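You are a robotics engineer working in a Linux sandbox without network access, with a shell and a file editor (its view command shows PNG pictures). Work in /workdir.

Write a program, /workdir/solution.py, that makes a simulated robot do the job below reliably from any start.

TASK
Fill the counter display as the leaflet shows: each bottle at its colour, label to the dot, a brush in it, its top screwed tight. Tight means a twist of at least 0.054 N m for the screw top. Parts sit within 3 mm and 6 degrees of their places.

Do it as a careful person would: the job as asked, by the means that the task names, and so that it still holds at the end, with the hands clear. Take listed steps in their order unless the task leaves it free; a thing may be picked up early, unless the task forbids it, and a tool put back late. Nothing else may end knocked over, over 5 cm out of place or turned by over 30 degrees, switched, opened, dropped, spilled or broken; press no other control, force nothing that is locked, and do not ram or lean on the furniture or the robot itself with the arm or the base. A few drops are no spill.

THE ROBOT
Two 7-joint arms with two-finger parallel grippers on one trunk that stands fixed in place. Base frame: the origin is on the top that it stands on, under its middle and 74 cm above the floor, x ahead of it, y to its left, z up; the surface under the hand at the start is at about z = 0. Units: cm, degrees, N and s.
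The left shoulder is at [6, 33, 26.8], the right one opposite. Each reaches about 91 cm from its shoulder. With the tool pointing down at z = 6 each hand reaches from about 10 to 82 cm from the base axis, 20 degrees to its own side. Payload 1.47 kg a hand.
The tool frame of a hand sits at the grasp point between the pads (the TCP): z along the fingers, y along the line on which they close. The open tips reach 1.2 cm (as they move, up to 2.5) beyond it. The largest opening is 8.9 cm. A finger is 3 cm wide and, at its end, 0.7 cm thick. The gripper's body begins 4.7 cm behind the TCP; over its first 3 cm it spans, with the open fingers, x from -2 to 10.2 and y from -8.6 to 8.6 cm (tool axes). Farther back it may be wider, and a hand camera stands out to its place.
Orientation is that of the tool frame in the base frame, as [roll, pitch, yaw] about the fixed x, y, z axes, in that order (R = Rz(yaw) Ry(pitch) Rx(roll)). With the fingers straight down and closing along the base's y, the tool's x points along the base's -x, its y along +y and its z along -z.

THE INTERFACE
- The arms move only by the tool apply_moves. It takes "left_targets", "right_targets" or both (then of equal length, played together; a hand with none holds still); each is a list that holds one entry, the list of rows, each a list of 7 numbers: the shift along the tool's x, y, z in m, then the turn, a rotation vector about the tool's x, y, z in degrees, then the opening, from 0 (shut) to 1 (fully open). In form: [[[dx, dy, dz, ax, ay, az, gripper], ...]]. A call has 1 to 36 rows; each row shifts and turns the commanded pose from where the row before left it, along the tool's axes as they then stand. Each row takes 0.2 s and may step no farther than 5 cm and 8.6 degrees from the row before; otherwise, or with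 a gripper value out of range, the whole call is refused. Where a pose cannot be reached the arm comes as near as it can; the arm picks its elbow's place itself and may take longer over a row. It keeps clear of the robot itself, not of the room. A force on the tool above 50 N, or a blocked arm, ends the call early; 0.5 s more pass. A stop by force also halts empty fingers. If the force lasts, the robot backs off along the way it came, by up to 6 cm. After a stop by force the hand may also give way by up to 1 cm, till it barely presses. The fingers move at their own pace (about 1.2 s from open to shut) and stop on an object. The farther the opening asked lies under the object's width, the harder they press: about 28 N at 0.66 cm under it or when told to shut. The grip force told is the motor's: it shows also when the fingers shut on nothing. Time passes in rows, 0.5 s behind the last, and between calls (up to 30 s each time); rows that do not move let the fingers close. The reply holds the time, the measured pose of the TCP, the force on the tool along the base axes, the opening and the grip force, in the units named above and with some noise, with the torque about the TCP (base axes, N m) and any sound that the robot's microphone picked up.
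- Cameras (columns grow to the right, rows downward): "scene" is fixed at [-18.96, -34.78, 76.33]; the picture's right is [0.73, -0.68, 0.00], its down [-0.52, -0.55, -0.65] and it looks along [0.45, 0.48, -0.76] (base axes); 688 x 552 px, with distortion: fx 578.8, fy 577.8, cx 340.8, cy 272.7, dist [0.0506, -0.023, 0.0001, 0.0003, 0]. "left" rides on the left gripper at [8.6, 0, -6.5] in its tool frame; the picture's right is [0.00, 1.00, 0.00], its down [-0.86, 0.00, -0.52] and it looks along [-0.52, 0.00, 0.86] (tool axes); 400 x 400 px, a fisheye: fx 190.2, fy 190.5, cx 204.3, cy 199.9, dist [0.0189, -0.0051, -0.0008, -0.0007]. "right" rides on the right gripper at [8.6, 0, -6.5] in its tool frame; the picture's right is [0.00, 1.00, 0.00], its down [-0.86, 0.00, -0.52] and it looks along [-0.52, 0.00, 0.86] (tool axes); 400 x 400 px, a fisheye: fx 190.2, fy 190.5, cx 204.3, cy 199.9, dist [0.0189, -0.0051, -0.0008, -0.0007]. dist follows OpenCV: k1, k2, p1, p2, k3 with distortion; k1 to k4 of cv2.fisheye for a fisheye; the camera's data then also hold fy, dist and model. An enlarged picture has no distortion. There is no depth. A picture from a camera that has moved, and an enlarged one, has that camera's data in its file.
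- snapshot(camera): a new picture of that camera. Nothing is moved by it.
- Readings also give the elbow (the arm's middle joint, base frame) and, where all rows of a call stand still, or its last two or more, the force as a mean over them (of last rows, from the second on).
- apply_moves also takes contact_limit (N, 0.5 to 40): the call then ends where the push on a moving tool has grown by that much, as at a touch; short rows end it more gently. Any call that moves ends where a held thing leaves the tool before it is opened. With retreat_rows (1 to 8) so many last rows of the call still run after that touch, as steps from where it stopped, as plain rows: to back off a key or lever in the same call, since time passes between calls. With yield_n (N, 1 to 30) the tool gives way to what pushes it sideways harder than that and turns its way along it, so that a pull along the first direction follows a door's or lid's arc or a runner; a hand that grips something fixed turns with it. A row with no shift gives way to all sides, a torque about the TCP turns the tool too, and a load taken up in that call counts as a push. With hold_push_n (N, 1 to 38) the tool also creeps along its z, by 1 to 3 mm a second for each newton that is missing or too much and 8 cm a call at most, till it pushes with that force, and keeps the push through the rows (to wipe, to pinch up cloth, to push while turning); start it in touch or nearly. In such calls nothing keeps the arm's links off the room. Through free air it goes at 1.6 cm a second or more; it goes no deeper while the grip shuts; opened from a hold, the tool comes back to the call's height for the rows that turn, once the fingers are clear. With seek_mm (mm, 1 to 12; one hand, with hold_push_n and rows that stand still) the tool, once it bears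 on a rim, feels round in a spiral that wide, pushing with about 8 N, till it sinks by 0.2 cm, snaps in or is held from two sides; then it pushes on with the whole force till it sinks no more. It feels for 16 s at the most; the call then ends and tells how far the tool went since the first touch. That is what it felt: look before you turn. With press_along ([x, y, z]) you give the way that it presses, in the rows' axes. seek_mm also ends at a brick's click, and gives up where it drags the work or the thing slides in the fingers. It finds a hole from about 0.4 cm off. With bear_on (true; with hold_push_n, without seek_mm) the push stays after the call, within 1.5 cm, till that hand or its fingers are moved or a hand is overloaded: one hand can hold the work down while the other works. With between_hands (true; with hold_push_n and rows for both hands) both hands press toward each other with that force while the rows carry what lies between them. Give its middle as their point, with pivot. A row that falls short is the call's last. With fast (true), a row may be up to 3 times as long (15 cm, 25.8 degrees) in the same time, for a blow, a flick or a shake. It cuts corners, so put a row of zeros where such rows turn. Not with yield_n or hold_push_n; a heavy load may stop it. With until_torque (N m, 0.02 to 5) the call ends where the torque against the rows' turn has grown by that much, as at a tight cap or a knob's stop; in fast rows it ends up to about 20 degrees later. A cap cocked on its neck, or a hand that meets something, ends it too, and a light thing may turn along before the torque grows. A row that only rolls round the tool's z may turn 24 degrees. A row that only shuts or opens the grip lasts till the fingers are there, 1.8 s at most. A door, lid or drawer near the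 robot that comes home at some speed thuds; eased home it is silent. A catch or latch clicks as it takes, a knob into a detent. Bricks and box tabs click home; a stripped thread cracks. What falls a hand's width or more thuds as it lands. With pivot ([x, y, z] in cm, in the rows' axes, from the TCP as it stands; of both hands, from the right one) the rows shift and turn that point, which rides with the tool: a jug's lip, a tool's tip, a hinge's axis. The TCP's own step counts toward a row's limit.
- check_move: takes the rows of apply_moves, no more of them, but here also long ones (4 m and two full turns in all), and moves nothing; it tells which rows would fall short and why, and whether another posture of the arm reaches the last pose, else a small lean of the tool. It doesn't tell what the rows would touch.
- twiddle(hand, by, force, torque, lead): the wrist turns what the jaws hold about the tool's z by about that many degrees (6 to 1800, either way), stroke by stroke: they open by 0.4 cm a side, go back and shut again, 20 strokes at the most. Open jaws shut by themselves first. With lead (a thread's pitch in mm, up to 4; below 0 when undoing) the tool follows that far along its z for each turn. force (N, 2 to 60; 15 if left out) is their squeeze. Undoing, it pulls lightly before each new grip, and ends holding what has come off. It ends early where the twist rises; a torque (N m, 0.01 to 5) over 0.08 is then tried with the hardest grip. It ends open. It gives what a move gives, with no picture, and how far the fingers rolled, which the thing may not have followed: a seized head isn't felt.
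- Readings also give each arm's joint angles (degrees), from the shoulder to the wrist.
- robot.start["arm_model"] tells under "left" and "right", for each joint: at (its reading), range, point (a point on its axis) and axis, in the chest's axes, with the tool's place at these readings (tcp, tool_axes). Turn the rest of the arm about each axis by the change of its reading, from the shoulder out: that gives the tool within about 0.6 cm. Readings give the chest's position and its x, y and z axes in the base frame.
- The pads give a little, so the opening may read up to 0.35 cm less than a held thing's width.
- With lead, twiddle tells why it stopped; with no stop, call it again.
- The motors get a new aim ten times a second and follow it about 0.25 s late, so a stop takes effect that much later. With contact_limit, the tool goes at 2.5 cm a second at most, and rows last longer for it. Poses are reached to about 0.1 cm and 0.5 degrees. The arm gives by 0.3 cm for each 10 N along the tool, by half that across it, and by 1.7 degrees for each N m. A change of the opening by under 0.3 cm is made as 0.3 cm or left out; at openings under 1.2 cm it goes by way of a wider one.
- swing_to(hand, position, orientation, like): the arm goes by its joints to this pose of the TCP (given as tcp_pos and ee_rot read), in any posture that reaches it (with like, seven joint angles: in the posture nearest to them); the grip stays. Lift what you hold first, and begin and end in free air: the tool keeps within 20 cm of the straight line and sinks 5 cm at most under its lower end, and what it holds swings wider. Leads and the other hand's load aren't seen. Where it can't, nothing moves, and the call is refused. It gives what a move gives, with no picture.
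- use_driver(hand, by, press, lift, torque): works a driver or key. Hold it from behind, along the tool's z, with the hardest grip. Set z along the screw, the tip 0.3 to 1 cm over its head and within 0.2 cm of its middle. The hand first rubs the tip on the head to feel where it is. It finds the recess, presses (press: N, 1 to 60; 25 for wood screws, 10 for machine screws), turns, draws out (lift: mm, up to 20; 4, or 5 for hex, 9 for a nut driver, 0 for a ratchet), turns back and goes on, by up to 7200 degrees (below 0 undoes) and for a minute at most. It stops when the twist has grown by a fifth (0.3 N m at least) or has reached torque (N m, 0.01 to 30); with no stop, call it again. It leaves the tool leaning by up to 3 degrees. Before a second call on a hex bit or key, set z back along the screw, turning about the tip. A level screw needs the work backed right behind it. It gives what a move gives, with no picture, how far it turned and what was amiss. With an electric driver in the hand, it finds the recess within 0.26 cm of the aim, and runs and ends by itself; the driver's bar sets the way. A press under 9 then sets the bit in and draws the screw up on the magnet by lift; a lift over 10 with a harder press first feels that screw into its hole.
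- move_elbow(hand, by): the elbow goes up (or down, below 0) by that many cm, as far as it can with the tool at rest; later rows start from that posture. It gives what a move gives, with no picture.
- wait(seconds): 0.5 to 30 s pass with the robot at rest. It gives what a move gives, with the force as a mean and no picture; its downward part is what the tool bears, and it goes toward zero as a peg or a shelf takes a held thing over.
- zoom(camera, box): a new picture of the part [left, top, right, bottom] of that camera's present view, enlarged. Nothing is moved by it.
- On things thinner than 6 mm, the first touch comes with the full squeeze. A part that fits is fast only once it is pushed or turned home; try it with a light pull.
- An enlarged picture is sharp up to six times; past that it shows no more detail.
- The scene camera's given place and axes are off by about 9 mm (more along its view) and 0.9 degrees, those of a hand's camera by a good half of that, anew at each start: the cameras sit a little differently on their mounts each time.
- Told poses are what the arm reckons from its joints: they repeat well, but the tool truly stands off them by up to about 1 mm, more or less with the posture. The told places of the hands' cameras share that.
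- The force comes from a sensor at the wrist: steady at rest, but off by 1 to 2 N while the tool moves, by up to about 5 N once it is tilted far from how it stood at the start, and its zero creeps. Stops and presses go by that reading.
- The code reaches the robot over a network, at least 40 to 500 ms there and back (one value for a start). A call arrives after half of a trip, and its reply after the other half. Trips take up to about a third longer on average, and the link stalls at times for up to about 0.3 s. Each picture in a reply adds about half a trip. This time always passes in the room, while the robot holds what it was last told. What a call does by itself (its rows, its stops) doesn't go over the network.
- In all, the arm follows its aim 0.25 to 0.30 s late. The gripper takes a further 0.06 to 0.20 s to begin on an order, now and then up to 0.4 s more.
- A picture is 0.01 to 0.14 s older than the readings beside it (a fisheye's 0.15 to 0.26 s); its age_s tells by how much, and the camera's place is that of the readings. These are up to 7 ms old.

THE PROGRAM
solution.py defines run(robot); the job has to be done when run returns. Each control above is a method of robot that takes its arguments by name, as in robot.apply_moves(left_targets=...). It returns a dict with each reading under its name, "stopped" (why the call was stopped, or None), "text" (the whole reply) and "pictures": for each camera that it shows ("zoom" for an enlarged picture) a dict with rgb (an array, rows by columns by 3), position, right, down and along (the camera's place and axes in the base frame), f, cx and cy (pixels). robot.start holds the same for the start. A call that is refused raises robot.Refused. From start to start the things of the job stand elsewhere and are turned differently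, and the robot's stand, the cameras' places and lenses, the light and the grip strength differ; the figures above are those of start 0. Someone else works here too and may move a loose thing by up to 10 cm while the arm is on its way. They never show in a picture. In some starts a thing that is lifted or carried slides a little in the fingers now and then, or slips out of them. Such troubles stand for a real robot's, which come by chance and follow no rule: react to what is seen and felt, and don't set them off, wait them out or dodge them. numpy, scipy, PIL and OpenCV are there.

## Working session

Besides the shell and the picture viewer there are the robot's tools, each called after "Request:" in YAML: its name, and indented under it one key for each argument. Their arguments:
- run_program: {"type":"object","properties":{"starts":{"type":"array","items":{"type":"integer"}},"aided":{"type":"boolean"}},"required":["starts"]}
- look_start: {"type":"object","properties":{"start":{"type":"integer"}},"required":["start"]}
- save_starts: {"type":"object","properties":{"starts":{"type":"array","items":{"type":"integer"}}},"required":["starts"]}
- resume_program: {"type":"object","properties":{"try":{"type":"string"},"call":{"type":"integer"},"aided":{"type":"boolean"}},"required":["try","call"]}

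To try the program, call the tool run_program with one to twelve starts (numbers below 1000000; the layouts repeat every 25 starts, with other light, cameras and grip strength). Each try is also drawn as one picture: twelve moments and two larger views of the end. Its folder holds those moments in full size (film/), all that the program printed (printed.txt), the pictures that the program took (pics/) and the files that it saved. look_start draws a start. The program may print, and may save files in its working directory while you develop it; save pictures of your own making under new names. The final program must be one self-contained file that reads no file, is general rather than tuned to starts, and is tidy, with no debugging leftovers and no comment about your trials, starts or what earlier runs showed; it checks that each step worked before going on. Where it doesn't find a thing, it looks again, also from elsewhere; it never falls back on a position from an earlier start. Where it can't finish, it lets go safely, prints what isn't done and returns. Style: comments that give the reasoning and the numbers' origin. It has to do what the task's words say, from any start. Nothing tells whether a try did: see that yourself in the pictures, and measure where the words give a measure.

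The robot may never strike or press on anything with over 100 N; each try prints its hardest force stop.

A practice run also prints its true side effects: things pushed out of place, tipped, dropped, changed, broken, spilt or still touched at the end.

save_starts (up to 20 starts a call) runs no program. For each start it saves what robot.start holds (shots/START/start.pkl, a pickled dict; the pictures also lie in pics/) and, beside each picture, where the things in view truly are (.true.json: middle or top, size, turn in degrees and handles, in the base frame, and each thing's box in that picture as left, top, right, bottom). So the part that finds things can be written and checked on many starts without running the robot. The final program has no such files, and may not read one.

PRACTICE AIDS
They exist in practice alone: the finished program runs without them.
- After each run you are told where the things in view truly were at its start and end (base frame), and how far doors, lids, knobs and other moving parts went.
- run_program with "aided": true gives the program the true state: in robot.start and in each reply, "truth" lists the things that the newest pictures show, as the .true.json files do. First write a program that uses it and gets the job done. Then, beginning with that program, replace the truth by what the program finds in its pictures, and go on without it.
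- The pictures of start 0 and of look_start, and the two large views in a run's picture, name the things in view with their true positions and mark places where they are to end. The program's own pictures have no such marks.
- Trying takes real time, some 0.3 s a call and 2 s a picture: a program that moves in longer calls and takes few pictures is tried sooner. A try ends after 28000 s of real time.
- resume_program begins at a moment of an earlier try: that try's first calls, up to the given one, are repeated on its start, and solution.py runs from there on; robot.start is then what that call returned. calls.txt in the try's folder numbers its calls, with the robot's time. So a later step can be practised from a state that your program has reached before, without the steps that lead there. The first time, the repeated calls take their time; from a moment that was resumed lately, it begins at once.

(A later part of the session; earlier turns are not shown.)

```bash
cd /workdir; cat src/70_eyes.py src/80_plan.py
```

```text
# ======================================================================================
# Looking: where to hold a camera, and what its pictures add to the room
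# ======================================================================================

SIGHT_LINES = [UP] + [level(yaw) * np.cos(np.radians(rise)) + UP * np.sin(np.radians(rise))
                      for rise in (72, 55, 40) for yaw in range(0, 360, 20)]
GOOD_FIT = 0.69     # things fit by 0.75 or more, a riser's leg by 0.65 at most


def from_above(line):
    return np.degrees(np.arccos(min(line[2], 1.0))) / 12


class Eyes:
    def __init__(self, room, mover):
        self.room, self.mover = room, mover
        self.forget()

    def forget(self):
        self.survey = []    # whole pictures of the table as it stands now
        self.dot_colours = [[] for _ in DOTS]

    def take_up(self, options, target, skip=(), sight=True):
        """Bring a hand to the best of (cost, (hand, pose)) that sees the target."""
        obstacles = {hand: self.mover.obstacles(hand, target) for hand in self.room.hands}
        screens = {hand: self.mover.obstacles(hand, target, skip) for hand in self.room.hands}

        def solve(option):
            hand, pose = option
            if pose.p[2] - 2.5 < TRAVEL_FLOOR + 1:
                return None
            for cost, posture, _ in obstacles[hand].postures([pose], self.mover.balls(hand), 2):
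                if not sight or screens[hand].sees(posture, pose.at(hand.mount.place), target):
                    return cost, (hand, posture, pose)
            return None

        options = [(cost + self.mover.cost_of(option[0]), option) for cost, option in options]
        for hand, posture, pose in itertools.islice(ranked(options, solve), 3):
            try:
                self.mover.go(hand, posture, pose, target)
                hand.move(pose, rest=0)
                return hand
            except Trouble as trouble:
                dbg("view failed", trouble)  # DBG
                continue
        return None

    def look_from(self, cameras, target, skip=(), hands=None, sight=True):
        """Hold a camera at the best of (cost, place), with the target clear of the fingers."""
        options = []
        costs, places = vec(*[cost for cost, _ in cameras]), vec(*[p for _, p in cameras])
        for hand in hands or self.room.hands:
            if norm((target - hand.arm.shoulder)[:2]) > 85:
                continue
            for yaw, tilt in itertools.product(range(0, 360, 30), (10, -15, 35)):
                R = tool_down(yaw, tilt)
                right, down, along = ((target - places) @ R @ CAMERA_AXES).T
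                sideways, upward = np.degrees(np.arctan2([right, -down], along))
                # The fingertips come into view 7 degrees under the picture's middle, and
                # the fisheye grows blurred toward its edge.
                cost = costs + (abs(tilt - 10) + np.hypot(sideways, upward)) / 80
                options += [(cost[i], (hand, Pose(places[i] - R @ hand.mount.place, R)))
                            for i in np.flatnonzero((np.abs(sideways) < 30) & (upward > 4)
                                                    & (upward < 38))]
        return self.take_up(options, target, skip, sight)

    def close_up(self, target, radius, cost_of_line, skip=()):
        """An enlarged picture, along the best line of sight that a camera can take up."""
        cameras = [(cost_of_line(line) + more, target + (15 + radius + 8 * more) * line)
                   for line in SIGHT_LINES for more in (0, 1) if cost_of_line(line) < 5]
        hand = cameras and self.look_from(cameras, target, skip)
        return hand.zoom(target, radius) if hand else None

    def overview(self, x, y, height=38.0, hands=None):
        """Add a whole picture from about this place, looking down."""
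        cameras = [(norm(vec(*shift)) / 6, vec(x, y, height) + shift)
                   for shift in itertools.product((0, 6), (-6, 0, 6), (0, 6))]
        hand = self.look_from(cameras, vec(x, y, 0), hands=hands, sight=False)
        return hand and self.add(hand.snapshot())

    def add(self, picture):
        self.survey.append(picture)
        # The walls can't stand nearer than the table reaches.
        points = grid(np.arange(5, 45, 2), np.arange(-120, 121), [0])[:, :, 0]
        seen = points[0, picture.sample(picture.bare, points).mean(axis=0) > 0.25, 1]
        self.room.sides = [min([self.room.sides[0], *seen + 1]),
                           max([self.room.sides[1], *seen - 1])]
        return picture

    def find_display(self, before=None):
        """The display's pose, from anywhere on the table or from near where it was before."""
        y0 = 0 if before is None else before.p[1]
        yaws = range(0, 360, 4) if before is None else before.yaw + np.arange(-60, 61, 3)
        for x, y in ((30, 0), (30, 25), (30, -25), (15, 15), (15, -15), (40, 0)):
            picture = self.overview(x, y0 + y)
            pose = picture and search_display(picture, vec(22, y0 + y, 0), 32, yaws)
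            if pose is not None and before is None:
                return pose
            if pose is not None:
                picture = self.close_up(pose.at((0, 0, DISPLAY_TOP)), 15,
                                        lambda line: from_above(line) / 2 + 2 * line @ pose.R[:, 1],
                                        self.room.things)
                dots = measure_dots(picture, pose, 1.5) if picture else {}
                if len(dots) > 3 and self.are_right(picture, dots):
                    return display_from_dots(dots, pose)
        raise Trouble("the display is not to be seen")

    def are_right(self, picture, dots):
        """A display that was moved by a whole pitch shows other colours at the same places."""
        return all(norm(colour_at(picture, dot + circle(0.4, 0))
                        - np.median(self.dot_colours[k], axis=0)) < 0.4 for k, dot in dots.items())

    def learn_camera(self, hand, display):
        """Fit a camera's mount to the dots.

        Turning the hand shows where the camera sits beside the tool's axis, two heights
        show how far back, and going along the row shows how it is turned.
        """
        sightings = []
        for along, height, turned in ((-4, 15, -135), (4, 15, -45), (-4, 15, 45), (4, 15, 135),
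                                      (-17, 28, 120), (17, 28, 60), (0, 28, -60)):
            middle = display.at((along, 1.5, 0))
            outward = heading(display.p - hand.arm.shoulder)
            options = [(distance / 2 + abs(more) / 10,
                        (hand, Pose(middle + distance * level(outward + way) + UP * height,
                                    tool_down(outward + turned + more))))
                       for distance in (0, 4, 8, 12) for way in (0, -60, 60, 180)
                       for more in (0, -20, 20) if distance or not way]
            if self.take_up(options, display.at((0, 0, DISPLAY_TOP)), sight=False) is None:
                continue
            whole = self.add(hand.snapshot())
            rough = search_display(whole, display.p, 2.5, display.yaw + np.arange(-8, 9, 4))
            picture = hand.zoom(display.at((0, 0, DISPLAY_TOP)), 15)
            if rough is None or picture is None:
                continue
            for k, dot in measure_dots(picture, rough, 1.5).items():
                sightings.append((picture, k, picture.project(dot)))
                self.dot_colours[k].append(colour_at(picture, dot + circle(0.4, 0)))
        if (len({picture for picture, _, _ in sightings}) < 4
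                or len({k for _, k, _ in sightings}) < len(DOTS)):
            raise Trouble(f"the {hand.side} camera saw too few dots")
        display, miss = calibrate(hand.mount, sightings, display)
        dbg("mount", hand.side, hand.mount.place, hand.mount.twist, display.p, display.yaw, len(sightings), round(miss, 3))  # DBG
        if miss > 0.06:
            raise Trouble(f"the {hand.side} camera's views of the dots don't agree")
        return display

    def examine(self, spot):
        """The small thing at a spot of the map, or None."""
        pictures = [self.close_up(spot + UP * 1.7, 5, from_above)]
        if pictures[0] is None:
            return None
        score, thing = recognise(pictures, spot, 2.0)
        first = unit(pictures[0].camera.p - spot)
        if score > 0.45 and (score < 0.75 or first[2] < 0.85 or is_toppled(thing)):
            second = self.close_up(spot + UP * 1.7, 5,
                                   lambda line: from_above(line) / 2 + 4 * (line @ first > 0.9))
            pictures += [second] if second else []
            score, thing = recognise(pictures, spot, 2.0)
        if score < GOOD_FIT:
            return None
        if thing.kind == "bottle":
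            thing.colour = polish_colour(pictures[0], thing)
        for picture in pictures:
            read_marks(picture, thing)
        return thing

    def confirm(self, picture, thing):
        """Measure a thing again where it is supposed to be."""
        if picture is None:
            raise Missing(thing, thing.middle)
        steepness = unit(picture.camera.p - thing.middle)[2]
        if thing.kind == "card":
            score, pose = locate_card(picture, thing)
        elif thing.kind == "bottle":
            score, pose = locate([picture], thing, [0], 0.2)
        else:
            score, pose = locate([picture], thing)
        dbg("confirm", thing.kind, score, pose.p - thing.pose.p, pose.gap(thing.pose)[1], steepness)  # DBG
        # Seen from low down, a thing stands against more than the table.
        if score < (0.55 if steepness > 0.65 else 0.35):
            if thing.has_stayed:
                thing.has_stayed = False
                return
            raise Missing(thing, thing.middle)
        if thing.kind == "bottle":
            # Unless the view is steep, the neck hides the edge that tells how far off it is.
            pose = thing.pose.toward(pose, float(np.clip((steepness - 0.82) / 0.12, 0, 1)))
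        elif steepness < 0.65 and thing.kind != "card":
            pose = thing.pose.toward(pose, 0.5)
        thing.pose = pose

    def study(self, thing):
        """Look at the card's face, and at other things until the label or open end is known."""
        if thing.kind == "card":
            picture = self.close_up(thing.middle, 11, skip=[thing, thing.base],
                                    cost_of_line=lambda v: 4 - 4 * abs(v @ thing.pose.R[:, 1]))
            self.confirm(picture, thing)
        for _ in range(3):
            if thing.is_oriented:
                return
            normals = vec(*[face.R[:, 2] for face in faces(thing)])[np.isnan(thing.marks)]

            def cost_of_line(line):
                facing = normals @ line
                return 5.5 - 3.5 * np.sum(np.minimum(facing[facing > 0.42], 0.6))

            picture = self.close_up(thing.middle, 4.5, cost_of_line, [thing])
            if picture is None:
                return
            read_marks(picture, thing)
            dbg("marks", thing.kind, thing.marks)  # DBG

    def measure_display(self, hand, near):
        """Set the display's pose from the dots that a hand sees about a place in it."""
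        display = self.room.all("display")[0]
        dots = {}
        for x, radius in ((near[0], 9), (0.6 * near[0], 15)):
            picture = hand.zoom(display.pose.at((x, 0.5, DISPLAY_TOP)), radius)
            more = measure_dots(picture, display.pose, 0.8) if picture else {}
            if not self.are_right(picture, more):
                raise Missing(display, display.middle)
            dots.update(more)
            if len(dots) >= 2:
                break
        if not dots:
            hand.failed_postures.append(hand.posture)
            raise Missing(display, display.middle)
        pose = display_from_dots(dots, display.pose)
        dbg("dots", list(dots), pose.local(display.pose.at(near)) - near, wrap(pose.yaw - display.pose.yaw))  # DBG
        self.room.shift(display, pose)


# ======================================================================================
# Choosing a hand, a grasp and a place
# ======================================================================================

PAD = 1.55      # half a pad's width
HOVER = 7.0     # how far before its work a hand stops to look

# How much wider than a thing the fingers open to come down, and to let go. The latter
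# clears the neighbouring pockets.
OPEN = {"bottle": 1.8, "top": 1.5, "brush": 1.3, "card": 2.8}
LET_GO = {"bottle": 0.8, "top": 1.0, "brush": 1.0, "card": 1.3}

# How far a thing is lifted when it is taken, and from how high it is put down. The card's
# foot has to pass over the tops in the display.
LIFT = {"bottle": 3.0, "top": 3.0, "brush": HOVER, "card": 10.0}
DESCENT = {"bottle": HOVER, "top": HOVER, "brush": HOVER, "card": 10.0}

# Grips as (lean of the tool from the thing's axis, height of the pads' lowest corner over
# the thing's foot, how far their other corner reaches past the axis). The heights clear a
# pocket's rim, the table and the rack; the reach clears the table under a lying thing.
GRIPS = {"bottle": [(0, 1.6, PAD)] + [(lean, 1.45, 1.2) for lean in (15, 38, 58, 90)],
         "top": [(0, 1.2, PAD), (38, 0.35, 0.78), (58, 0.35, 0.78), (90, 0.15, 0.78)],
         "brush": [(0, 4.4, PAD), (15, 4.4, 2.45), (30, 4.4, 2.15), (90, 4.4, 0.42)],
         "card": [(0, 8.2, PAD)]}
GRASP_YAWS = {"bottle": 45, "top": 15, "brush": 15, "card": 180}    # the step between them

# The most that a posture may cost (an easy one costs under 1). A stop on the table is
# preferred to an awkward posture, where ways are tight and the robot may refuse them.
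LIMITS = (2.3, 3.8, np.inf)


def width_in(kind, grasp):
    """How wide a thing is along the closing line of a grasp."""
    line = np.abs(grasp.R[:, 1])
    if kind == "top" and line[2] > 0.9:
        return TOP_LENGTH
    return BOTTLE_DIAGONAL if kind == "bottle" and line[:2].min() > 0.5 else WIDTHS[kind]


def grasps(kind, pose):
    """Tool poses in the frame of a thing that stands or lies so, with their costs."""
    for (lean, low, past), yaw, sign in itertools.product(
            GRIPS[kind], range(0, 360, GRASP_YAWS[kind]), (1, -1)):
        R = tool_down(yaw, sign * lean)
        width = width_in(kind, Pose(R=R))
        corner = sign * level(yaw) * (past - 2 * PAD * np.cos(np.radians(lean))) + UP * low
        grasp = Pose(corner + sign * PAD * R[:, 0] - tip_reach(width) * R[:, 2], R)
        # A top that doesn't stand upright may be taken from its open end as well.
        for each in (grasp, END_FOR_END @ grasp)[:1 + (kind == "top")]:
            if (lean or sign > 0) and is_handy(pose.R @ each.R):
                if not pose.is_upright:
                    yield 2 * (1 + (pose @ each).R[2, 2]), each
                elif width == WIDTHS[kind]:
                    yield lean / 25, each
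    if kind == "top" and abs(pose.R[2, 2]) < 0.1:
        yield from end_grasps(pose)


def end_grasps(pose):
    """A lying top by its two ends, for where the broad side of the hand has no room."""
    middle = pose.at((0, 0, TOP_LENGTH / 2))
    for turned, tilt in itertools.product((90, -90), (0, 25, -25, 45, -45, 58, -58)):
        R = tool_down(heading(pose.R[:, 2]) + turned, tilt)
        # The pads' lowest corner reaches past the axis by as much as in the other grips.
        inside = 0.78 / (abs(R[2, 0]) - R[2, 2])
        tcp = (middle + (inside - tip_reach(TOP_LENGTH)) * R[:, 2]
               + np.sign(tilt) * (PAD - inside) * R[:, 0])
        yield 0.5 + abs(tilt) / 60, pose.inverse() @ Pose(tcp, R)


def is_handy(R):
    """At the table the pads have to be level, and the fingers to point down by 28 degrees."""
    return abs(R[2, 1]) < 0.05 and R[2, 2] < -0.47


def backed(pose, by=HOVER):
    return pose @ Pose((0, 0, -by))


class Planner:
    """Plans for one thing in the room as it stands, or as if the thing had another pose.

    A thing goes home, to its seat in the display, if some grasp allows that. Else it is
    stood on the open table to be taken anew. If even that can't be done, it is first
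    shifted to a better place; a top that stands on its head has to lie in between.
    """

    def __init__(self, room, mover, thing, seat, pose=None):
        self.room, self.mover, self.thing, self.seat = room, mover, thing, seat
        self.kind, self.pose = thing.kind, pose or thing.pose
        self.display = room.all("display")[0].pose
        self.known = {}

    def goals(self):
        goals = ["home"] if self.thing.is_oriented else []
        goals += ["stand"] if self.kind in ("bottle", "top") else []
        goals += ["lie"] if self.pose.is_inverted else []
        return goals + ([] if self.pose.is_upright else ["shift"])

    def remember(self, name, pose, find):
        key = (name, *np.round(pose.p, 1), *np.round(pose.R, 2).ravel())
            self.known[key] = find()

    def homes(self):
        """Poses in the display; a round thing may sit at any yaw."""
        yaws = range(0, 360, 30) if self.kind in ("top", "brush") else [0]
        places = [(0.0, self.display @ upright(self.seat, yaw)) for yaw in yaws]
        if self.kind == "card":     # both of its faces bear the same print
            places.append((5.0, self.display @ upright(self.seat, 180)))
        return places

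    def free_places(self, stance):
        """Poses on the open table, best within both arms' easy reach."""
        points = grid(np.arange(13, 43, 3), np.arange(-45, 46, 3), [3]).reshape(-1, 3)
        others = [thing for thing in self.room.things if thing is not self.thing]
        solids = Solids(FIXTURES + [box for thing in others for box in thing.boxes()])
        air = np.minimum(solids.distance(points), self.room.furniture.distance(points))
        reach = vec(*[norm((points - hand.arm.shoulder)[:, :2]) for hand in self.room.hands])
        way = norm((points - self.pose.p)[:, :2])
        cost = (np.maximum(9 - air, 0) / 3 + way / 60 + np.maximum(reach.max(axis=0) - 58, 0) / 8
                + np.maximum(28 - reach.min(axis=0), 0) / 5)
        cost[air < 3.5] = np.inf
        if self.pose.is_upright:
            cost[way < 4] = np.inf
        places = []
        while len(places) < 180 and np.isfinite(cost.min()):
            best = points[cost.argmin()]
            places += [(cost.min(), upright(best * (1, 1, 0), yaw) @ stance)
                       for yaw in range(0, 360, 30)]
            cost[norm(points - best) < 7] = np.inf
        return places

    def places(self, goal):
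        if goal in ("home", "screw"):
            return self.homes()
        middle = self.pose.at(CORES[self.kind].mean(axis=0))
        stance = {"stand": Pose(), "lie": LYING.get(self.kind),
                  "shift": self.pose.shifted(-middle * (1, 1, 0))}[goal]
        return self.remember(("places", goal), self.pose, lambda: self.free_places(stance))

    def leads_on(self, place, goal, limit):
        """Whether the thing can make its next move from this place, with some ease to spare."""
        if goal == "home":
            return True
        if self.kind == "top" and goal == "stand":
            place = upright(place.p)
        planner = Planner(self.room, self.mover, self.thing, self.seat, place)
        planner.known = self.known
        onward = "home" if place.is_upright or self.kind == "brush" else "stand"
        onward = "lie" if place.is_inverted else onward
        return self.remember(("onward", limit), place,
                             lambda: any(planner.takes(onward, limit - 0.3, hasty=True)))

    def reach(self, hand, path, opening):
        """The obstacles, and the best cost and posture for a way down to a tool's pose and up."""
        obstacles = self.remember(hand, Pose(path[1].p.round()), lambda: self.mover.obstacles(
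            hand, path[1].p, [self.thing]))
        postures = obstacles.postures(path, hand_balls(opening))
        return (obstacles, *postures[0][:2]) if postures else (obstacles, np.nan, None)

    def reach_to_take(self, hand, grasp):
        tool = self.pose @ grasp
        path = [backed(tool), tool, tool.raised(LIFT[self.kind])]
        return self.reach(hand, path, width_in(self.kind, grasp) + OPEN[self.kind])[1:]

    def reach_to_put(self, hand, grasp, place, goal):
        tool, width = place @ grasp, width_in(self.kind, grasp)
        path = [tool.raised(DESCENT[self.kind]), tool, backed(tool)]
        obstacles, cost, posture = self.reach(hand, path, width + LET_GO[self.kind])
        if posture is not None and goal in ("home", "screw"):
            load = vec(*LOAD_BALLS[self.kind])
            if goal == "home":
                load[:, :3] = grasp.local(load[:, :3])
            balls = np.vstack([hand_balls(width), load][:1 + (goal == "home")])
            seen = obstacles.dots_in_sight(self.display, path[0], balls)
            cost += 1.0 / seen if seen else np.nan
        if np.isfinite(cost) and goal == "screw":
            # A top is screwed on by rolling the tool, best in few strokes.
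            down = hand.arm.follow(posture[None], tool, 8)[0]
            back, forth = (obstacles.free_roll(down, way) for way in (-1, 1))
            cost += 150 / (back + forth) - forth / 300 if back + forth >= 45 else np.nan
        return cost, posture

    def puts(self, hand, grasp, goal, limit=np.inf, hasty=False):
        """Each (cost, posture, place) that puts the thing down with this grasp, the best first."""
        def solve(option):
            cost, place = option
            more, posture = self.remember((hand, goal), place @ grasp,
                                          lambda: self.reach_to_put(hand, grasp, place, goal))
            return (more, (cost + more, posture, place)) if more <= limit else None

        is_plain = width_in(self.kind, grasp) == WIDTHS[self.kind] and grasp.R[2, 2] < 0.1
        options = [(cost, (cost, place)) for cost, place in self.places(goal)
                   if (is_plain if goal in ("home", "screw") else is_handy(place.R @ grasp.R))]
        return ranked(options, solve, np.inf if hasty else {"home": 0.7, "screw": -1}.get(goal, 1.5))

    def takes(self, goal, limit, hasty=False):
        """Each (hand, posture, grasp) with which the thing can be put at a goal, the best first."""
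        def solve(option):
            hand, grasp = option
            cost, posture = self.remember((hand, "take"), self.pose @ grasp,
                                          lambda: self.reach_to_take(hand, grasp))
            for more, _, _ in self.puts(hand, grasp, goal, limit, hasty) if cost <= limit else ():
                return cost + more, (hand, posture, grasp)
            return None

        options = [(cost + self.mover.cost_of(hand), (hand, grasp))
                   for cost, grasp in grasps(self.kind, self.pose) for hand in self.room.hands]
        return ranked(options, solve, np.inf if hasty else 0.5)

    def best_put(self, hand, grasp, goal, limit):
        """The best (posture, place) from which the thing can go on, or None."""
        for _, posture, place in itertools.islice(self.puts(hand, grasp, goal, limit), 30):
            if self.leads_on(place, goal, limit):
                return posture, place
        return None

    def best_take(self):
        for limit, goal in itertools.product(LIMITS, self.goals()):
            for hand, posture, grasp in itertools.islice(self.takes(goal, limit), 6):
                if self.best_put(hand, grasp, goal, limit):
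                    dbg("plan", goal, limit)  # DBG
                    return hand, posture, grasp
        return None
```

```bash
cd /workdir; cat src/85_work.py
```

```text
# ======================================================================================
# Taking and putting
# ======================================================================================

# Where a thing's foot sits in the display, and how high above that it would meet the rim
# which it has to pass: a pocket's, a neck's, a brush's head or the slot's.
SEAT_HEIGHTS = {"bottle": 1.2, "brush": 1.9, "top": 5.5}
RIMS = {"bottle": 1.0, "brush": 4.2, "top": 1.6, "card": DISPLAY_TOP - SLOT[2]}
SLIDE = 1.0     # room for a load that has slid down in the fingers

# The task asks for 0.054 N m, and the torque reads to 0.015. The thread runs freely for
# nearly two turns; then its twist rises to 0.1 within 25 degrees, where it bottoms out.
SNUG, TIGHT = 0.03, 0.075


def seat_of(kind, k):
    return SLOT if kind == "card" else vec(*POCKETS[k][:2], SEAT_HEIGHTS[kind])


def tries(spread, pitch, count):
    """Shifts along two axes, the likeliest first for errors of this spread."""
    steps = pitch * np.arange(-8, 9)
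    shifts = grid(steps, steps).reshape(-1, 2)
    return shifts[np.argsort(norm(shifts / spread), kind="stable")[:count]]


class Worker:
    def __init__(self, room, mover, eyes):
        self.room, self.mover, self.eyes = room, mover, eyes

    def grasp(self, hand, thing, tool):
        """From over a thing, go down and shut the fingers on it."""
        hand.width = width_in(thing.kind, thing.pose.inverse() @ tool)
        hand.move(backed(tool, HOVER - 2), rest=0)
        if hand.move(tool, contact_limit=5) and hand.pose.gap(tool)[0] > 0.3:
            hand.move(backed(tool), rest=0)
            raise Missing(thing, thing.middle)
        # A bottle that is held over its edges may turn onto its faces.
        hand.grip((WIDTHS["bottle"] if thing.kind == "bottle" else hand.width) - 0.8)
        dbg("gripped", thing.kind, hand.side, hand.opening, tool.local(hand.pose.p))  # DBG
        if hand.is_empty or hand.opening > hand.width + 0.3:
            hand.grip(hand.width + OPEN[thing.kind])
            hand.move(backed(tool), rest=0)
            raise Missing(thing, thing.middle)
        # The pads centre the thing between them, but along them it stays where it was.
        hand.hold = (tool.inverse() @ thing.pose).shifted(-tool.local(hand.pose.p) * (1, 0, 1))
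        hand.load, hand.has_missed = thing, False

    def take(self, thing, hand, posture, grasp):
        hand.grip(width_in(thing.kind, grasp) + OPEN[thing.kind])
        self.mover.go(hand, posture, backed(thing.pose @ grasp), thing.middle)
        hand.move(backed(thing.pose @ grasp), rest=0)
        is_card = thing.kind == "card"
        picture = hand.zoom(thing.pose.at(CORES[thing.kind].mean(axis=0)), 9 if is_card else 4)
        try:
            self.eyes.confirm(picture, thing)
            if read_marks(picture, thing):
                raise Trouble(f"the {thing.kind} is turned otherwise than it seemed")
            tool = thing.pose @ grasp
            hand.check_reach(backed(tool), tool, tool.raised(LIFT[thing.kind]))
            self.grasp(hand, thing, tool)
        except Missing:
            hand.failed_postures.append(posture)
            raise
        hand.move(tool.raised(LIFT[thing.kind]), step=2.5, rest=0)
        hand.zoom(hand.pose.at(hand.hold.at(CORES[thing.kind].mean(axis=0))), 3.5)  # DBG

    @staticmethod
    def let_go(hand, kind):
        hand.load = None
        hand.grip(hand.width + LET_GO[kind])
        hand.aim = hand.pose
        hand.move(backed(hand.aim, 3), step=1.5, rest=0)
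        hand.move(backed(hand.aim, HOVER - 3), rest=0)

    def carry(self, hand, posture, place):
        """Bring the load over a place; gives the tool's pose for that place."""
        tool = place @ hand.hold.inverse()
        self.mover.go(hand, posture, tool.raised(DESCENT[hand.load.kind]), tool.p)
        hand.move(tool.raised(DESCENT[hand.load.kind]), rest=0)
        hand.check_reach(tool, backed(tool))
        hand.zoom(hand.pose.at(hand.hold.at(CORES[hand.load.kind].mean(axis=0))), 3.5)  # DBG
        return tool

    @staticmethod
    def touch_down(hand, tool, rim=0.0, limit=3.0, step=0.18):
        """Go down to just under a pose, slowly from where the load may meet a rim.

        Gives how far over the pose the hand has stopped.
        """
        slow_from = tool.raised(rim + SLIDE)
        if hand.aim.p[2] < slow_from.p[2] + 0.1 or not hand.move(slow_from, step=0.5, rest=0,
                                                                 contact_limit=4):
            hand.move(tool.raised(-0.5), step=step, contact_limit=limit)
        return hand.pose.p[2] - tool.p[2]

    def set_down(self, hand, posture, place):
        thing = hand.load
        height = self.touch_down(hand, self.carry(hand, posture, place))
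        dbg("set down", thing.kind, height, hand.reading("wrist_force"))  # DBG
        thing.pose = place
        self.let_go(hand, thing.kind)

    def insert(self, hand, posture, place, k):
        """Put the load into the display, which is measured again from right over the place."""
        thing, display = hand.load, self.room.all("display")[0]
        seat = display.pose.inverse() @ place
        self.carry(hand, posture, place)
        self.eyes.measure_display(hand, seat.p)
        place = display.pose @ seat
        over = (place @ hand.hold.inverse()).raised(DESCENT[thing.kind])
        hand.move(over, rest=0)
        try:
            {"bottle": self.sink_in, "brush": self.dip_in, "top": self.cap,
             "card": self.slot_in}[thing.kind](hand, place)
        except Trouble:
            hand.has_missed = True
            hand.move(hand.aim.raised(over.p[2] - hand.aim.p[2]), rest=0)
            raise
        thing.pose, thing.base, thing.home, thing.troubles = place, display, k, 0
        self.let_go(hand, thing.kind)

    def tighten(self, top, hand, posture, place, grasp):
        """Take hold from right above of a top that sits on its bottle, and screw it on."""
        display = self.room.all("display")[0]
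        seat = display.pose.inverse() @ place
        hand.grip(TOP_WIDTH + LET_GO["top"])
        self.mover.go(hand, posture, backed(place @ grasp), place.p)
        self.eyes.measure_display(hand, seat.p)
        top.pose = display.pose @ seat
        hand.check_reach(backed(top.pose @ grasp), top.pose @ grasp)
        self.grasp(hand, top, top.pose @ grasp)
        hand.load = None    # the bottle bears it
        wrist = Wrist(hand, self.mover.obstacles(hand, skip=[top]))
        try:
            top.is_tight = wrist.screw()
        finally:
            hand.grip(TOP_WIDTH + LET_GO["top"])
            wrist.roll(-wrist.angle, angle=23.5)    # the way up is known to be free from there
            self.let_go(hand, "top")
        if not top.is_tight:
            raise Trouble("a top doesn't get tight")

    @staticmethod
    def ease_in(hand, deep_enough):
        """Get a load off the rim on which it rests; tells if the tool has sunk to a height.

        A push alone may do that, and a spiral after it would only drag the display.
        """
        for _ in range(4):
            before = hand.pose.p[2]
            hand.press(8)
            dbg("  pressed", hand.pose.p[2] - deep_enough, hand.reading("wrist_force"))  # DBG
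            if before - hand.pose.p[2] < 0.15 or hand.reading("wrist_force")[2] > 5.5:
                break
        if hand.pose.p[2] > deep_enough:
            hand.press(5, seek_mm=5)
            dbg("  sought", hand.pose.p[2] - deep_enough, hand.reading("wrist_force"))  # DBG
        height = hand.pose.p[2]
        hand.press(3)
        return height <= deep_enough

    def sink_in(self, hand, place):
        """A bottle that lands on its pocket's rim has to sink by the pocket's depth."""
        tool = place @ hand.hold.inverse()
        height = self.touch_down(hand, tool, RIMS["bottle"])
        dbg("feel bottle", height)  # DBG
        if height > 0.6 and not self.ease_in(hand, hand.pose.p[2] - 0.55):
            raise Trouble("the bottle doesn't go into its pocket")

    def dip_in(self, hand, place):
        """A brush is too slender to feel round with: where it lands, try a little beside it."""
        tool = place @ hand.hold.inverse()
        # The pads fix the brush's place across them; along them it is known less well.
        along_pads = np.cross(tool.R[:, 1], UP)
        for along, across in tries((1.0, 0.55), 0.25, 19):
            aim = tool.shifted(along * along_pads + across * tool.R[:, 1])
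            hand.move(aim.raised(RIMS["brush"] + SLIDE), rest=0)
            height = self.touch_down(hand, aim, RIMS["brush"], step=0.35)
            dbg("feel brush", along, across, height)  # DBG
            if height < 1.2:
                return
            hand.move(aim.raised(RIMS["brush"] + SLIDE), rest=0)
        raise Trouble("the brush doesn't go into the bottle")

    def cap(self, hand, place):
        """Get a top over the brush's head and onto the neck.

        The thread takes hold at once, so that lifting the top then would pull the bottle out.
        To be sure of each height, a touch on the head first tells how far the top has slid.
        """
        tool = place @ hand.hold.inverse()
        beside = tool.shifted(0.8 * tool.R[:, 1])
        hand.move(beside.raised(HOVER - 1), rest=0)
        slid = self.touch_down(hand, beside.raised(RIMS["top"]))
        if slid < -0.4:
            raise Trouble("the top meets no brush's head")
        tool = tool.raised(slid)
        hand.move(hand.aim.raised(0.5), tool.raised(RIMS["top"] + 0.5))
        self.touch_down(hand, tool, RIMS["top"])
        dbg("feel top", slid, hand.pose.p[2] - tool.p[2])  # DBG
        # Once it is past the head, that guides it onto the neck.
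        if not self.ease_in(hand, tool.p[2] + 0.9):
            raise Trouble("the top doesn't go over the brush's head")

    def slot_in(self, hand, place):
        """The slot is only 0.1 cm wider and longer than the card, so one corner goes in first.

        With that corner drawn against the slot's end, the other one just clears the rim.
        """
        rim, half = place.raised(RIMS["card"]), vec(CARD_LENGTH / 2, 0, 0)

        def tool(end, lean, inset, across, depth, yaw=0.0):
            """One corner leads by a lean, so far from its end of the slot and under the rim."""
            corner = Pose(end * half + (-end * inset, across, -depth),
                          rot("z", yaw) @ rot("y", end * lean))
            return rim @ corner @ Pose(-end * half) @ hand.hold.inverse()

        def corner(end):
            return rim.local((hand.pose @ hand.hold).at(end * half))

        # Touching the display beside the slot tells how the card now sits in the fingers.
        end = np.sign(hand.hold.R[0, 0])
        hand.move(tool(-end, 6, 0, 0.7, -8), rest=0)
        heights = {}
        for each in (-end, end):
            hand.move(tool(each, 6, 0, 0.7, -SLIDE - 0.8), rest=0)
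            hand.move(tool(each, 6, 0, 0.7, 1.3), step=0.1, contact_limit=1.5)
            heights[each] = corner(each)[2]
            hand.move(hand.aim.raised(1.0), rest=0)
        droop = np.degrees((heights[1] - heights[-1]) / CARD_LENGTH)
        dbg("card heights", heights, droop)  # DBG
        hand.hold = hand.hold @ Pose((0, 0, -(heights[1] + heights[-1]) / 2), rot("y", droop))

        # The joints stick and slip by as much as the slot's play, so each dab goes where the
        # slot is likeliest after the places that the earlier ones have really met.
        places = np.arange(-0.6, 0.6, 0.01)
        odds = np.exp(-np.abs(places) / 0.15)
        for _ in range(40):
            across = places[ndimage.gaussian_filter1d(odds, 3).argmax()]
            hand.move(tool(end, 6, 1.5, across, -0.35), rest=0)
            hand.move(tool(end, 6, 1.5, across, 0.5), step=0.08, contact_limit=1.5)
            dbg("corner", across, corner(end))  # DBG
            if corner(end)[2] < -0.3:
                across = corner(end)[1]
                break
            odds[np.abs(places - corner(end)[1]) < 0.04] *= 0.2
            odds[np.abs(places - across) < 0.04] *= 0.8
            hand.move(tool(end, 6, 1.5, across, -0.35), rest=0)
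        else:
            raise Trouble("the card's corner doesn't find the slot")
        if not hand.move(tool(end, 6, -1.2, across, 0.5), step=0.08, contact_limit=2):
            raise Trouble("the card's corner doesn't find the slot's end")
        wall = CARD_LENGTH / 2 - end * corner(end)[0]
        dbg("wall", wall, corner(end), hand.reading("wrist_force"))  # DBG
        for press, yaw in ((0.12, 0), (0.2, 0), (0.15, 0.4), (0.15, -0.4), (0.3, 0)):
            hand.move(tool(end, 3.5, wall - press, across, 0.5, yaw), angle=1.0)
            dbg("  pressed", hand.reading("wrist_force"), hand.reading("ft_torque"))  # DBG
            hand.move(tool(end, 0, wall - press, across, 0.5, yaw), angle=0.25, contact_limit=3.5)
            dbg("level", press, yaw, corner(end), corner(-end), hand.reading("wrist_force"), hand.reading("ft_torque"))  # DBG
            if corner(-end)[2] < -0.3:
                hand.move(tool(end, 0, wall, across, 0.6, yaw))
                height = self.touch_down(hand, tool(end, 0, wall, across, RIMS["card"], yaw), 0, 5, 0.12)
                dbg("card down", height, hand.reading("wrist_force"), hand.reading("ft_torque"))  # DBG
                if height < 0.2:
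                    return
        raise Trouble("the card doesn't go down into the slot")


class Wrist:
    """Rolls a hand about a top that it holds from above."""

    def __init__(self, hand, obstacles):
        self.hand, self.obstacles = hand, obstacles
        self.angle = 0.0    # how far it has rolled, all strokes summed

    def twist(self):
        return -float(self.hand.reading("ft_torque") @ self.hand.pose.R[:, 2])

    def stroke(self, by):
        return [self.hand.aim @ upright((0, 0, 0), angle)
                for angle in np.linspace(0, by, 2 + int(abs(by) // 120))[1:]]

    def room(self, way):
        room = self.obstacles.free_roll(self.hand.posture, way)
        while room > 0 and not self.hand.reaches(*self.stroke(way * room)):
            room -= 15 * (1 + room // 90)
        return max(room, 0)

    def roll(self, by, **how):
        start = self.hand.pose
        try:
            return self.hand.move(*self.stroke(by), **how)
        finally:
            self.angle += by + wrap((start.inverse() @ self.hand.pose).yaw - by)

    def screw(self):
        """Turn the top stroke by stroke, and at last by small steps. Tells if it got tight."""
        self.roll(0, rest=4)
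        slack, end, turned = self.twist(), self.room(1), 0.0
        twists = None   # those read after each small step, once a stroke has met resistance
        while turned < 1000 and len(twists or []) < 12:
            if end - self.angle < 10:
                self.hand.grip(TOP_WIDTH + LET_GO["top"])
                end, room = self.angle, self.room(-1)
                if room < 30:
                    return False
                self.roll(-room, angle=23.5, rest=4)
                slack = self.twist()
                self.hand.grip(TOP_WIDTH - 0.8)
            before = self.angle
            if twists is None:
                # A light push follows the thread. The arm runs on for a quarter of a second
                # after a stop, so it turns slowly.
                if self.roll(min(end - self.angle, 165), angle=5.0, rest=0, until_torque=0.05,
                             hold_push_n=3):
                    twists = [0.0]
            else:
                self.roll(4.0, rest=3)
                twists.append(self.twist() - slack)
                if np.mean(twists[-2:]) > TIGHT:
                    dbg("screw tight", turned, np.array(twists))  # DBG
                    # The twist has turned the bottle to the end of its play in the pocket.
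                    self.roll(-4.0)
                    return True
                if len(twists) > 5 and max(twists[-3:]) < SNUG:
                    dbg("screw false alarm", turned, np.array(twists))  # DBG
                    twists = None
            turned += max(self.angle - before, 2.0)
        dbg("screw fails", turned, np.array(twists or []))  # DBG
        return False
```

```bash
cd /workdir; cat src/90_job.py; cat dev/wrap.py dev/few.py dev/full.py dev/env.py
```

```text
# ======================================================================================
# Finding the things, at first and again
# ======================================================================================

# The leaflet's steps in their order, and how many things each of them takes.
STEPS = {"bottle": 6, "brush": 6, "top": 6, "card": 1}


class Finder:
    def __init__(self, room, mover, eyes):
        self.room, self.mover, self.eyes = room, mover, eyes

    def lacks(self, *kinds):
        return any(len(self.room.all(kind)) < STEPS[kind] for kind in kinds)

    def look_round(self):
        """Find the display, learn the cameras on it, and map the table on both sides."""
        room, eyes = self.room, self.eyes
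        for hand in room.hands:
            hand.move(hand.aim.raised(max(33 - hand.aim.p[2], 0)), rest=0)
            eyes.add(hand.snapshot())
        display = eyes.find_display()
        for hand in sorted(room.hands, key=self.mover.cost_of):
            display = eyes.learn_camera(hand, display)
            side = np.sign(hand.arm.shoulder[1])
            for x, y in ((46, 8), (46, 32), (42, 54), (22, 38)):
                eyes.overview(x, display.p[1] + side * y, hands=[hand])
            eyes.overview(12, side * 14, hands=[hand])
        room.things = [Thing("display", display)]
        table = TableMap(eyes.survey)
        self.find_blocks(table)
        room.furniture.carve(eyes.survey, room.things)
        self.find_small_things(table)
        room.furniture.carve(eyes.survey, room.things)

    def find_blocks(self, table, kinds=("rack", "rest"), near=None):
        """Find the rack with its brushes and the rest with its card, or note that they moved."""
        for kind in kinds:
            known = self.room.all(kind)
            others = [thing for thing in self.room.things
                      if thing not in known and thing.base not in known]
            pose = table.find_block(kind, others, near, 15)
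            if pose is not None and known:
                if abs(wrap(pose.yaw - known[0].pose.yaw)) > 90:
                    pose = pose @ upright((0, 0, 0), 180)
                self.room.shift(known[0], pose)
            elif pose is not None:
                block = Thing(kind, pose)
                rider, seats = ("brush", RACK_HOLES) if kind == "rack" else ("card", [UP * 0.6])
                self.room.things += [block] + [Thing(rider, pose @ Pose(p), block) for p in seats]

    def find_at(self, spot):
        """Look closely at a spot. Tells if a thing was there that wasn't known."""
        thing = self.eyes.examine(spot * (1, 1, 0))
        if thing is None or not self.lacks(thing.kind) or any(
                norm(thing.middle - other.middle) < 1.5 for other in self.room.things):
            return False
        dbg("found", thing.kind, thing.middle, thing.pose.R[2, 2], truth_of(thing.kind, thing.middle))  # DBG
        self.room.things.append(thing)
        return True

    def find_small_things(self, table, near=None, most_misses=8):
        spots = table.spots(self.room.things)
        dbg("spots", np.array([score for score, _ in spots[:18]]))  # DBG
        for _, spot in spots:
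            if not self.lacks("bottle", "brush", "top") or most_misses == 0:
                break
            is_near = near is None or norm((spot - near)[:2]) < 16
            if is_near and all(norm((thing.middle - spot)[:2]) > 2.2 for thing in self.room.things):
                most_misses -= not self.find_at(spot)

    def map_again(self, near=None):
        """A new map, about a place or of the whole table."""
        self.eyes.survey = []
        if near is None:
            middle = self.room.all("display")[0].middle[1]
            places = [(x, middle + y) for y in range(-42, 43, 21) for x in (14, 30, 46)]
        else:
            x, y = np.clip(near[0], 14, 36), near[1]
            places = [(x - 6, y - 14), (x + 10, y - 10), (x, y), (x + 10, y + 10), (x - 6, y + 14)]
        for x, y in places:
            self.eyes.overview(x, y)
        self.room.furniture.carve(self.eyes.survey, self.room.things)
        return TableMap(self.eyes.survey)

    def search_table(self):
        table = self.map_again()
        self.find_blocks(table, [kind for kind in ("rack", "rest") if not self.room.all(kind)])
        self.find_small_things(table, most_misses=12)

    def find_again(self, thing, near):
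        """A thing may have been moved by 10 cm, or have dropped from the hand."""
        if thing.kind == "display":
            self.room.shift(thing, self.eyes.find_display(thing.pose))
            return
        if thing.base is not None and thing.home is None:
            block, before = thing.base, thing.base.pose
            self.find_blocks(self.map_again(block.middle), [block.kind], block.pose.p)
            if thing.troubles < 3 or before.gap(block.pose)[0] > 0.5:
                return
        self.room.things.remove(thing)
        if not self.find_at(near):
            self.find_small_things(self.map_again(near), near, most_misses=3)
        again = self.room.things[-1]
        if again.kind == thing.kind and norm(again.middle - thing.middle) < 0.5:
            again.has_stayed, again.troubles = True, thing.troubles


# ======================================================================================
# The job
# ======================================================================================

class Job:
    def __init__(self, robot):
        self.link = Link(robot)
        self.room = Room([Hand(self.link, side) for side in ("left", "right")])
        self.mover = Mover(self.room)
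        self.eyes = Eyes(self.room, self.mover)
        self.finder = Finder(self.room, self.mover, self.eyes)
        self.worker = Worker(self.room, self.mover, self.eyes)

    def done(self, kind):
        return [thing for thing in self.room.all(kind)
                if thing.home is not None and (kind != "top" or thing.is_tight)]

    def pocket_for(self, thing):
        """A bottle goes by its colour; brushes and tops go into the next open bottle."""
        others = self.room.all(thing.kind)
        free = sorted(set(range(len(POCKETS))) - {other.home for other in others})
        if thing.kind != "bottle":
            if _S.get("few"): free = [k for k in free if k in {b.home for b in self.room.all("bottle")}]  # DBG
            return free[0]
        loose = [bottle for bottle in others if bottle.home is None]
        dots = vec(*[np.median(self.eyes.dot_colours[k], axis=0) for k in free])
        _, best = linear_sum_assignment(norm(vec(*[b.colour for b in loose])[:, None] - dots))
        return free[best[loose.index(thing)]]

    def bring(self, thing):
        """One move of a thing: into the display if that can be done, else to a free place."""
        k = self.pocket_for(thing)
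        hand = next((hand for hand in self.room.hands if hand.load is thing), None)
        if hand is None:
            self.eyes.study(thing)
            planner = Planner(self.room, self.mover, thing, seat_of(thing.kind, k))
            plan = planner.best_take()
            if plan is None:    # more pictures may show more room, or the thing as it really is
                self.finder.map_again(thing.middle)
                raise Missing(thing, thing.middle)
            hand, posture, grasp = plan
            dbg("TAKE", thing.kind, k, thing.middle, hand.side, "lean", np.degrees(np.arccos(-grasp.R[2, 2] * 0.9999999)), posture.round())  # DBG
            self.worker.take(thing, hand, posture, grasp)
        planner = Planner(self.room, self.mover, thing, seat_of(thing.kind, k))
        plans = list(itertools.product(LIMITS, planner.goals()))
        # What didn't get home may sit askew in the fingers; it is better taken anew.
        for limit, goal in sorted(plans, key=lambda plan: hand.has_missed and plan[1] == "home"):
            plan = planner.best_put(hand, hand.hold.inverse(), goal, limit + 0.4)
            if plan: dbg("PUT", goal, limit, plan[1].p, plan[0].round())  # DBG
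            if plan and goal == "home":
                return self.worker.insert(hand, *plan, k)
            if plan:
                return self.worker.set_down(hand, *plan)
        self.put_back(hand)
        raise Trouble(f"there is no way on for the {thing.kind}")

    def put_back(self, hand):
        """Set a load down where it was taken from."""
        planner, place = Planner(self.room, self.mover, hand.load, None), hand.load.pose
        _, posture = planner.reach_to_put(hand, hand.hold.inverse(), place, "back")
        if posture is None:
            raise Trouble(f"there is no way back for the {hand.load.kind}")
        self.worker.set_down(hand, posture, place)

    def tighten(self, top):
        planner = Planner(self.room, self.mover, top, seat_of("top", top.home))
        _, grasp = next(grasps("top", Pose()))
        plans = [(cost + self.mover.cost_of(hand), hand, posture, place)
                 for hand in self.room.hands for cost, posture, place
                 in itertools.islice(planner.puts(hand, grasp, "screw"), 1)]
        if not plans:
            raise Trouble("no hand can turn a top")
        dbg("TIGHTEN", [(round(p[0], 1), p[1].side, p[2].round()) for p in plans])  # DBG
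        self.worker.tighten(top, *min(plans, key=lambda plan: plan[0])[1:], grasp)

    def next_thing(self, kind):
        """What a hand holds; else the nearest thing, leaving those that gave trouble for last."""
        here = (self.mover.working or self.room.hands[0]).pose.p
        held = [hand.load for hand in self.room.hands if hand.load is not None]
        waiting = held or [thing for thing in self.room.all(kind) if thing not in self.done(kind)]
        return min(waiting, default=None,
                   key=lambda thing: (thing.troubles, thing.home is None, norm(thing.middle - here)))

    def step(self, kind):
        """One of the leaflet's steps. After any trouble it looks again and plans anew."""
        missing, searches, troubles = None, 0, 0
        for _ in range(70):
            thing, count = self.next_thing(kind), len(self.done(kind))
            if count == STEPS[kind]:
                return
            if troubles > 12 or (thing is None and searches > 2):
                break
            try:
                if missing is not None:
                    missing, lost = None, missing
                    self.finder.find_again(lost.thing, lost.near)
                elif thing is None or (self.finder.lacks(kind) and searches == 0):
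                    searches += 1
                    self.finder.search_table()
                elif thing.home is not None:
                    self.tighten(thing)
                else:
                    self.bring(thing)
            except Trouble as trouble:
                dbg("TROUBLE", trouble); dump(self, "trouble")  # DBG
                missing = trouble if isinstance(trouble, Missing) else None
                troubles += 1
                if thing is not None:
                    thing.troubles += 1
            if len(self.done(kind)) > count:
                dbg("DONE", kind, count + 1, truth_of(kind, thing.middle))  # DBG
                searches = troubles = 0
                for hand in self.room.hands:
                    hand.failed_postures = []
        raise Trouble(f"a {kind} can't be found or brought to its place")

    def do(self):
        for tries_left in (2, 1, 0):
            try:
                self.finder.look_round()
                break
            except Trouble as trouble:
                dbg("TROUBLE", trouble)  # DBG
                self.eyes.forget()
                if not tries_left:
                    raise
        dump(self, "seen")  # DBG
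        for kind in STEPS:
            self.step(kind)

    def withdraw(self):
        """Set down what is still held, and take both arms up and away from the table."""
        for hand in self.room.hands:
            with contextlib.suppress(Trouble):
                if hand.load is not None:
                    self.put_back(hand)
        for hand in sorted(self.room.hands, key=self.mover.cost_of):
            with contextlib.suppress(Trouble):
                self.mover.park(hand, vec(60, 0, 0))


def run(robot):
    job = Job(robot)
    try:
        job.do()
        print("The display is filled.")
    except Trouble as trouble:
        left = [f"{count - len(job.done(kind))} x {kind}" for kind, count in STEPS.items()
                if len(job.done(kind)) < count]
        print(f"Not done: {', '.join(left)}, as {trouble}.")
    job.withdraw()
# ---- development wrapper ----
import pickle as _pk, time as _tm, sys as _sys, traceback as _tb
np.set_printoptions(precision=2,suppress=True,linewidth=250)
_S={'log':[],'t':0,'f':None,'truth':None,'link':None}
def dbg(*a):
    if _S['f'] is None: _S['f']=open('trace.txt','w')
    print('%.0f'%_S['t'],*[round(float(x),2) if isinstance(x,(float,np.floating)) else x for x in a],file=_S['f'],flush=True)
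_call=Link.call
def _logged(self,control,**a):
    _S['link']=self
    try: r=_call(self,control,**a)
    except Trouble as e:
        h=a.get('hand'); dbg('REFUSED',control,e,h and np.array(a.get('like',[])),h and self.readings[h+'_joint angles'],h and self.readings[('left' if h=='right' else 'right')+'_joint angles']); raise
    _S['t']=self.readings['time']; _S['n']=_S.get('n',0)+1
    if r.get('truth') is not None: _S['truth']=r['truth']
    odd=[l for l in r['text'].split('\n') if not l.startswith(('left_','right_','chest','time','left joints','right joints')) and 'changed by as much' not in l]
    odd=[l[:200] for l in odd]
    if odd and control not in('snapshot','zoom'): dbg('  TEXT',control,odd)
    if control in('snapshot','zoom'): _S['data']={k:v for k,v in list(r['pictures'].values())[0].items() if k!='rgb'}
    return r
Link.call=_logged
def _wrap_pic(name):
    f=getattr(Hand,name)
    def g(self,*a):
        p=f(self,*a)
        if p is not None:
            p.n=len(_S['log']); fr=_sys._getframe(1)
            _S['log'].append(dict(tag=fr.f_code.co_name,up=fr.f_back.f_code.co_name,side=self.side,data=_S['data'],tool=(p.tool.p,p.tool.R),truth=_S['truth'],t=_S['t'],args=a,q=self.posture,oq=np.array(self.link.readings[('left' if self.side=='right' else 'right')+'_joint angles']),w=self.opening,load=self.load and (self.load.kind,self.hold.p,self.hold.R),call=_S['n']))
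            _S.setdefault('mounts',{})[self.side]=self.mount
        return p
    setattr(Hand,name,g)
_wrap_pic('snapshot'); _wrap_pic('zoom')
def _finish(main):
    def run(robot):
        t0=_tm.time(); _S['start']={k:v for k,v in robot.start.items() if k!='pictures'}
        try: main(robot)
        except Exception: dbg(_tb.format_exc()); print(_tb.format_exc()[-600:])
        _pk.dump(dict(log=_S['log'],start=_S['start'],mounts={s:(m.place,m.twist) for s,m in _S.get('mounts',{}).items()}),open('log.pkl','wb')); dbg('END real',_tm.time()-t0,'cpu',_tm.process_time())
    return run
if 'run' in globals(): run=_finish(run)
def _state(job):
    def P(p): return p and (p.p,p.R)
    T=job.room.things
    return dict(things=[dict(kind=t.kind,pose=P(t.pose),base=T.index(t.base) if t.base in T else None,home=t.home,marks=t.marks,colour=t.colour) for t in T],
      hands=[dict(side=h.side,load=T.index(h.load) if h.load in T else None,hold=P(h.hold),asked=h.asked,failed=list(h.failed_postures),mount=(h.mount.place,h.mount.twist)) for h in job.room.hands],
      readings={k:v for k,v in job.link.readings.items() if k not in('pictures','truth')},sides=job.room.sides,field=job.room.furniture.field.astype(np.float16),working=job.mover.working and job.mover.working.side,dots=job.eyes.dot_colours)
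def dump(job,name):
    _S['k']=_S.get('k',0)+1
    if _S['k']<12: _pk.dump(_state(job),open('state_%s_%d.pkl'%(name,_S['t']),'wb'))
def truth_of(kind,near):
    N={'bottle':'square bottle','brush':'bottle brush insert','top':'screw top','card':'header card','display':'counter display'}
    T=[t for t in _S['truth'] or [] if t['name']==N[kind]]
    t=min(T,key=lambda t:norm(vec(*t['centre'])-near),default=None)
    return t and (vec(*t['centre'])-near,t['yaw'],t['tilt'])

def _few(**counts):
    def do(self):
        self.finder.look_round(); dump(self,'seen'); _S['few']=True; _S['job']=self
        for kind,n in counts.items():
            if kind=='top' and _S.get('upright_first'):
                for t in self.room.all('top'): t.troubles=-1*t.pose.is_upright
            STEPS[kind]=n; self.step(kind)
    Job.do=do
def _truth(name,near):
    T=[t for t in _S['truth'] or [] if t['name']==name]
    return min(T,key=lambda t:norm(vec(*t['centre'])-near),default=None)
def report(job):
    D=_truth('counter display',vec(0,0,0))
    if not D: return
    P=upright(vec(*D['centre'])*(1,1,0),D['yaw']); d=job.room.all('display')[0].pose
    if abs(wrap(P.yaw-d.yaw))>90: P=P@upright((0,0,0),180)
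    P=P@Pose((0,-3.3,0))
    for name,y in (('square bottle',3.2),('bottle brush insert',3.2),('screw top',3.2),('header card',7.42)):
        out=[]
        for t in _S['truth']:
            c=P.local(t['centre'])
            if t['name']==name and abs(c[0])<16 and -2<c[1]<9: out.append('(%.1f %.1f z%.1f y%d t%d)'%((c[0]%5-2.5) if y<5 else c[0],c[1]-y,c[2],wrap(t['yaw']-D['yaw']),t['tilt']))
        dbg('REPORT',name,*out)
_wd=Job.withdraw
def wd(self):
    _wd(self); d=self.room.all('display')[0]
    self.eyes.close_up(d.pose.at((0,3,5)),17,lambda v: abs(v[2]-.64)*4+3+3*v@d.pose.R[:,1],self.room.things)
    report(self); _wd(self)
Job.withdraw=wd
import sys,glob,pickle,time
sys.path.insert(0,'/workdir/dev')
import build
from mont import mont
exec(compile(build.source(),'sol','exec'))
def dbg(*a,**k): pass
np.set_printoptions(precision=2,suppress=True,linewidth=200)
def rpose(r,h): return Pose(r[h+'_tcp_pos'],Rotation.from_euler('xyz',r[h+'_ee_rot'],degrees=True).as_matrix())
def rundirs(n): return sorted(glob.glob(f'/workdir/runs/{n:03d}_*'),key=lambda d:int(d.split('start')[-1]))
class Run:
    def __init__(s,d):
        s.d=d; s.n=int(d.split('start')[-1]); P=pickle.load(open(d+'/log.pkl','rb')); s.log=P['log']; s.start=P['start']; s.mounts={}
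        for h,(p,t) in P['mounts'].items(): m=s.mounts[h]=Mount(); m.place,m.twist=p,t
        s.files=sorted([f for f in glob.glob(d+'/pics/*.png') if '/000_' not in f],key=lambda f:int(f.split('/')[-1].split('_')[0]))[-len(s.log):]
    def pic(s,i):
        e=s.log[i]; p=Picture(dict(e['data'],rgb=cv2.imread(s.files[i])[:,:,::-1].copy()),Pose(*e['tool']),s.mounts[e['side']]); p.e=e; p.n=i; return p
    def truth(s):
        out=[]
        for e in s.log:
            for t in e['truth'] or []:
                if not any(o['name']==t['name'] and norm(vec(*o['centre'])-t['centre'])<.8 for o in out): out.append(t)
        return out
def runs(*ns): return [Run(d) for n in ns for d in rundirs(n)]
def dump(*a): pass
def truth_of(*a): pass
def load_state(run,name):
    d=run.d if hasattr(run,'d') else run; S=pickle.load(open(sorted(glob.glob(f'{d}/state_{name}*.pkl'))[0],'rb')); st=pickle.load(open(d+'/log.pkl','rb'))['start']
    class R: start=dict(st,**S['readings'],pictures={'left':None,'right':None}); Refused=KeyError
    job=Job(R); room=job.room
    for t in S['things']:
        th=Thing(t['kind'],Pose(*t['pose'])); th.home,th.marks,th.colour=t['home'],t['marks'],t['colour']; room.things.append(th)
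    for t,th in zip(S['things'],room.things): th.base=None if t['base'] is None else room.things[t['base']]
    for h,H in zip(S['hands'],room.hands):
        H.load=None if h['load'] is None else room.things[h['load']]; H.hold=h['hold'] and Pose(*h['hold']); H.asked=h['asked']; H.failed_postures=h['failed']; H.mount.place,H.mount.twist=h['mount']
        if H.side==S['working']: job.mover.working=H
    room.sides=S['sides']; job.eyes.dot_colours=S['dots']
    if S['field'] is not None: room.furniture.field=S['field'].astype(float)
    return job
_S={}
```

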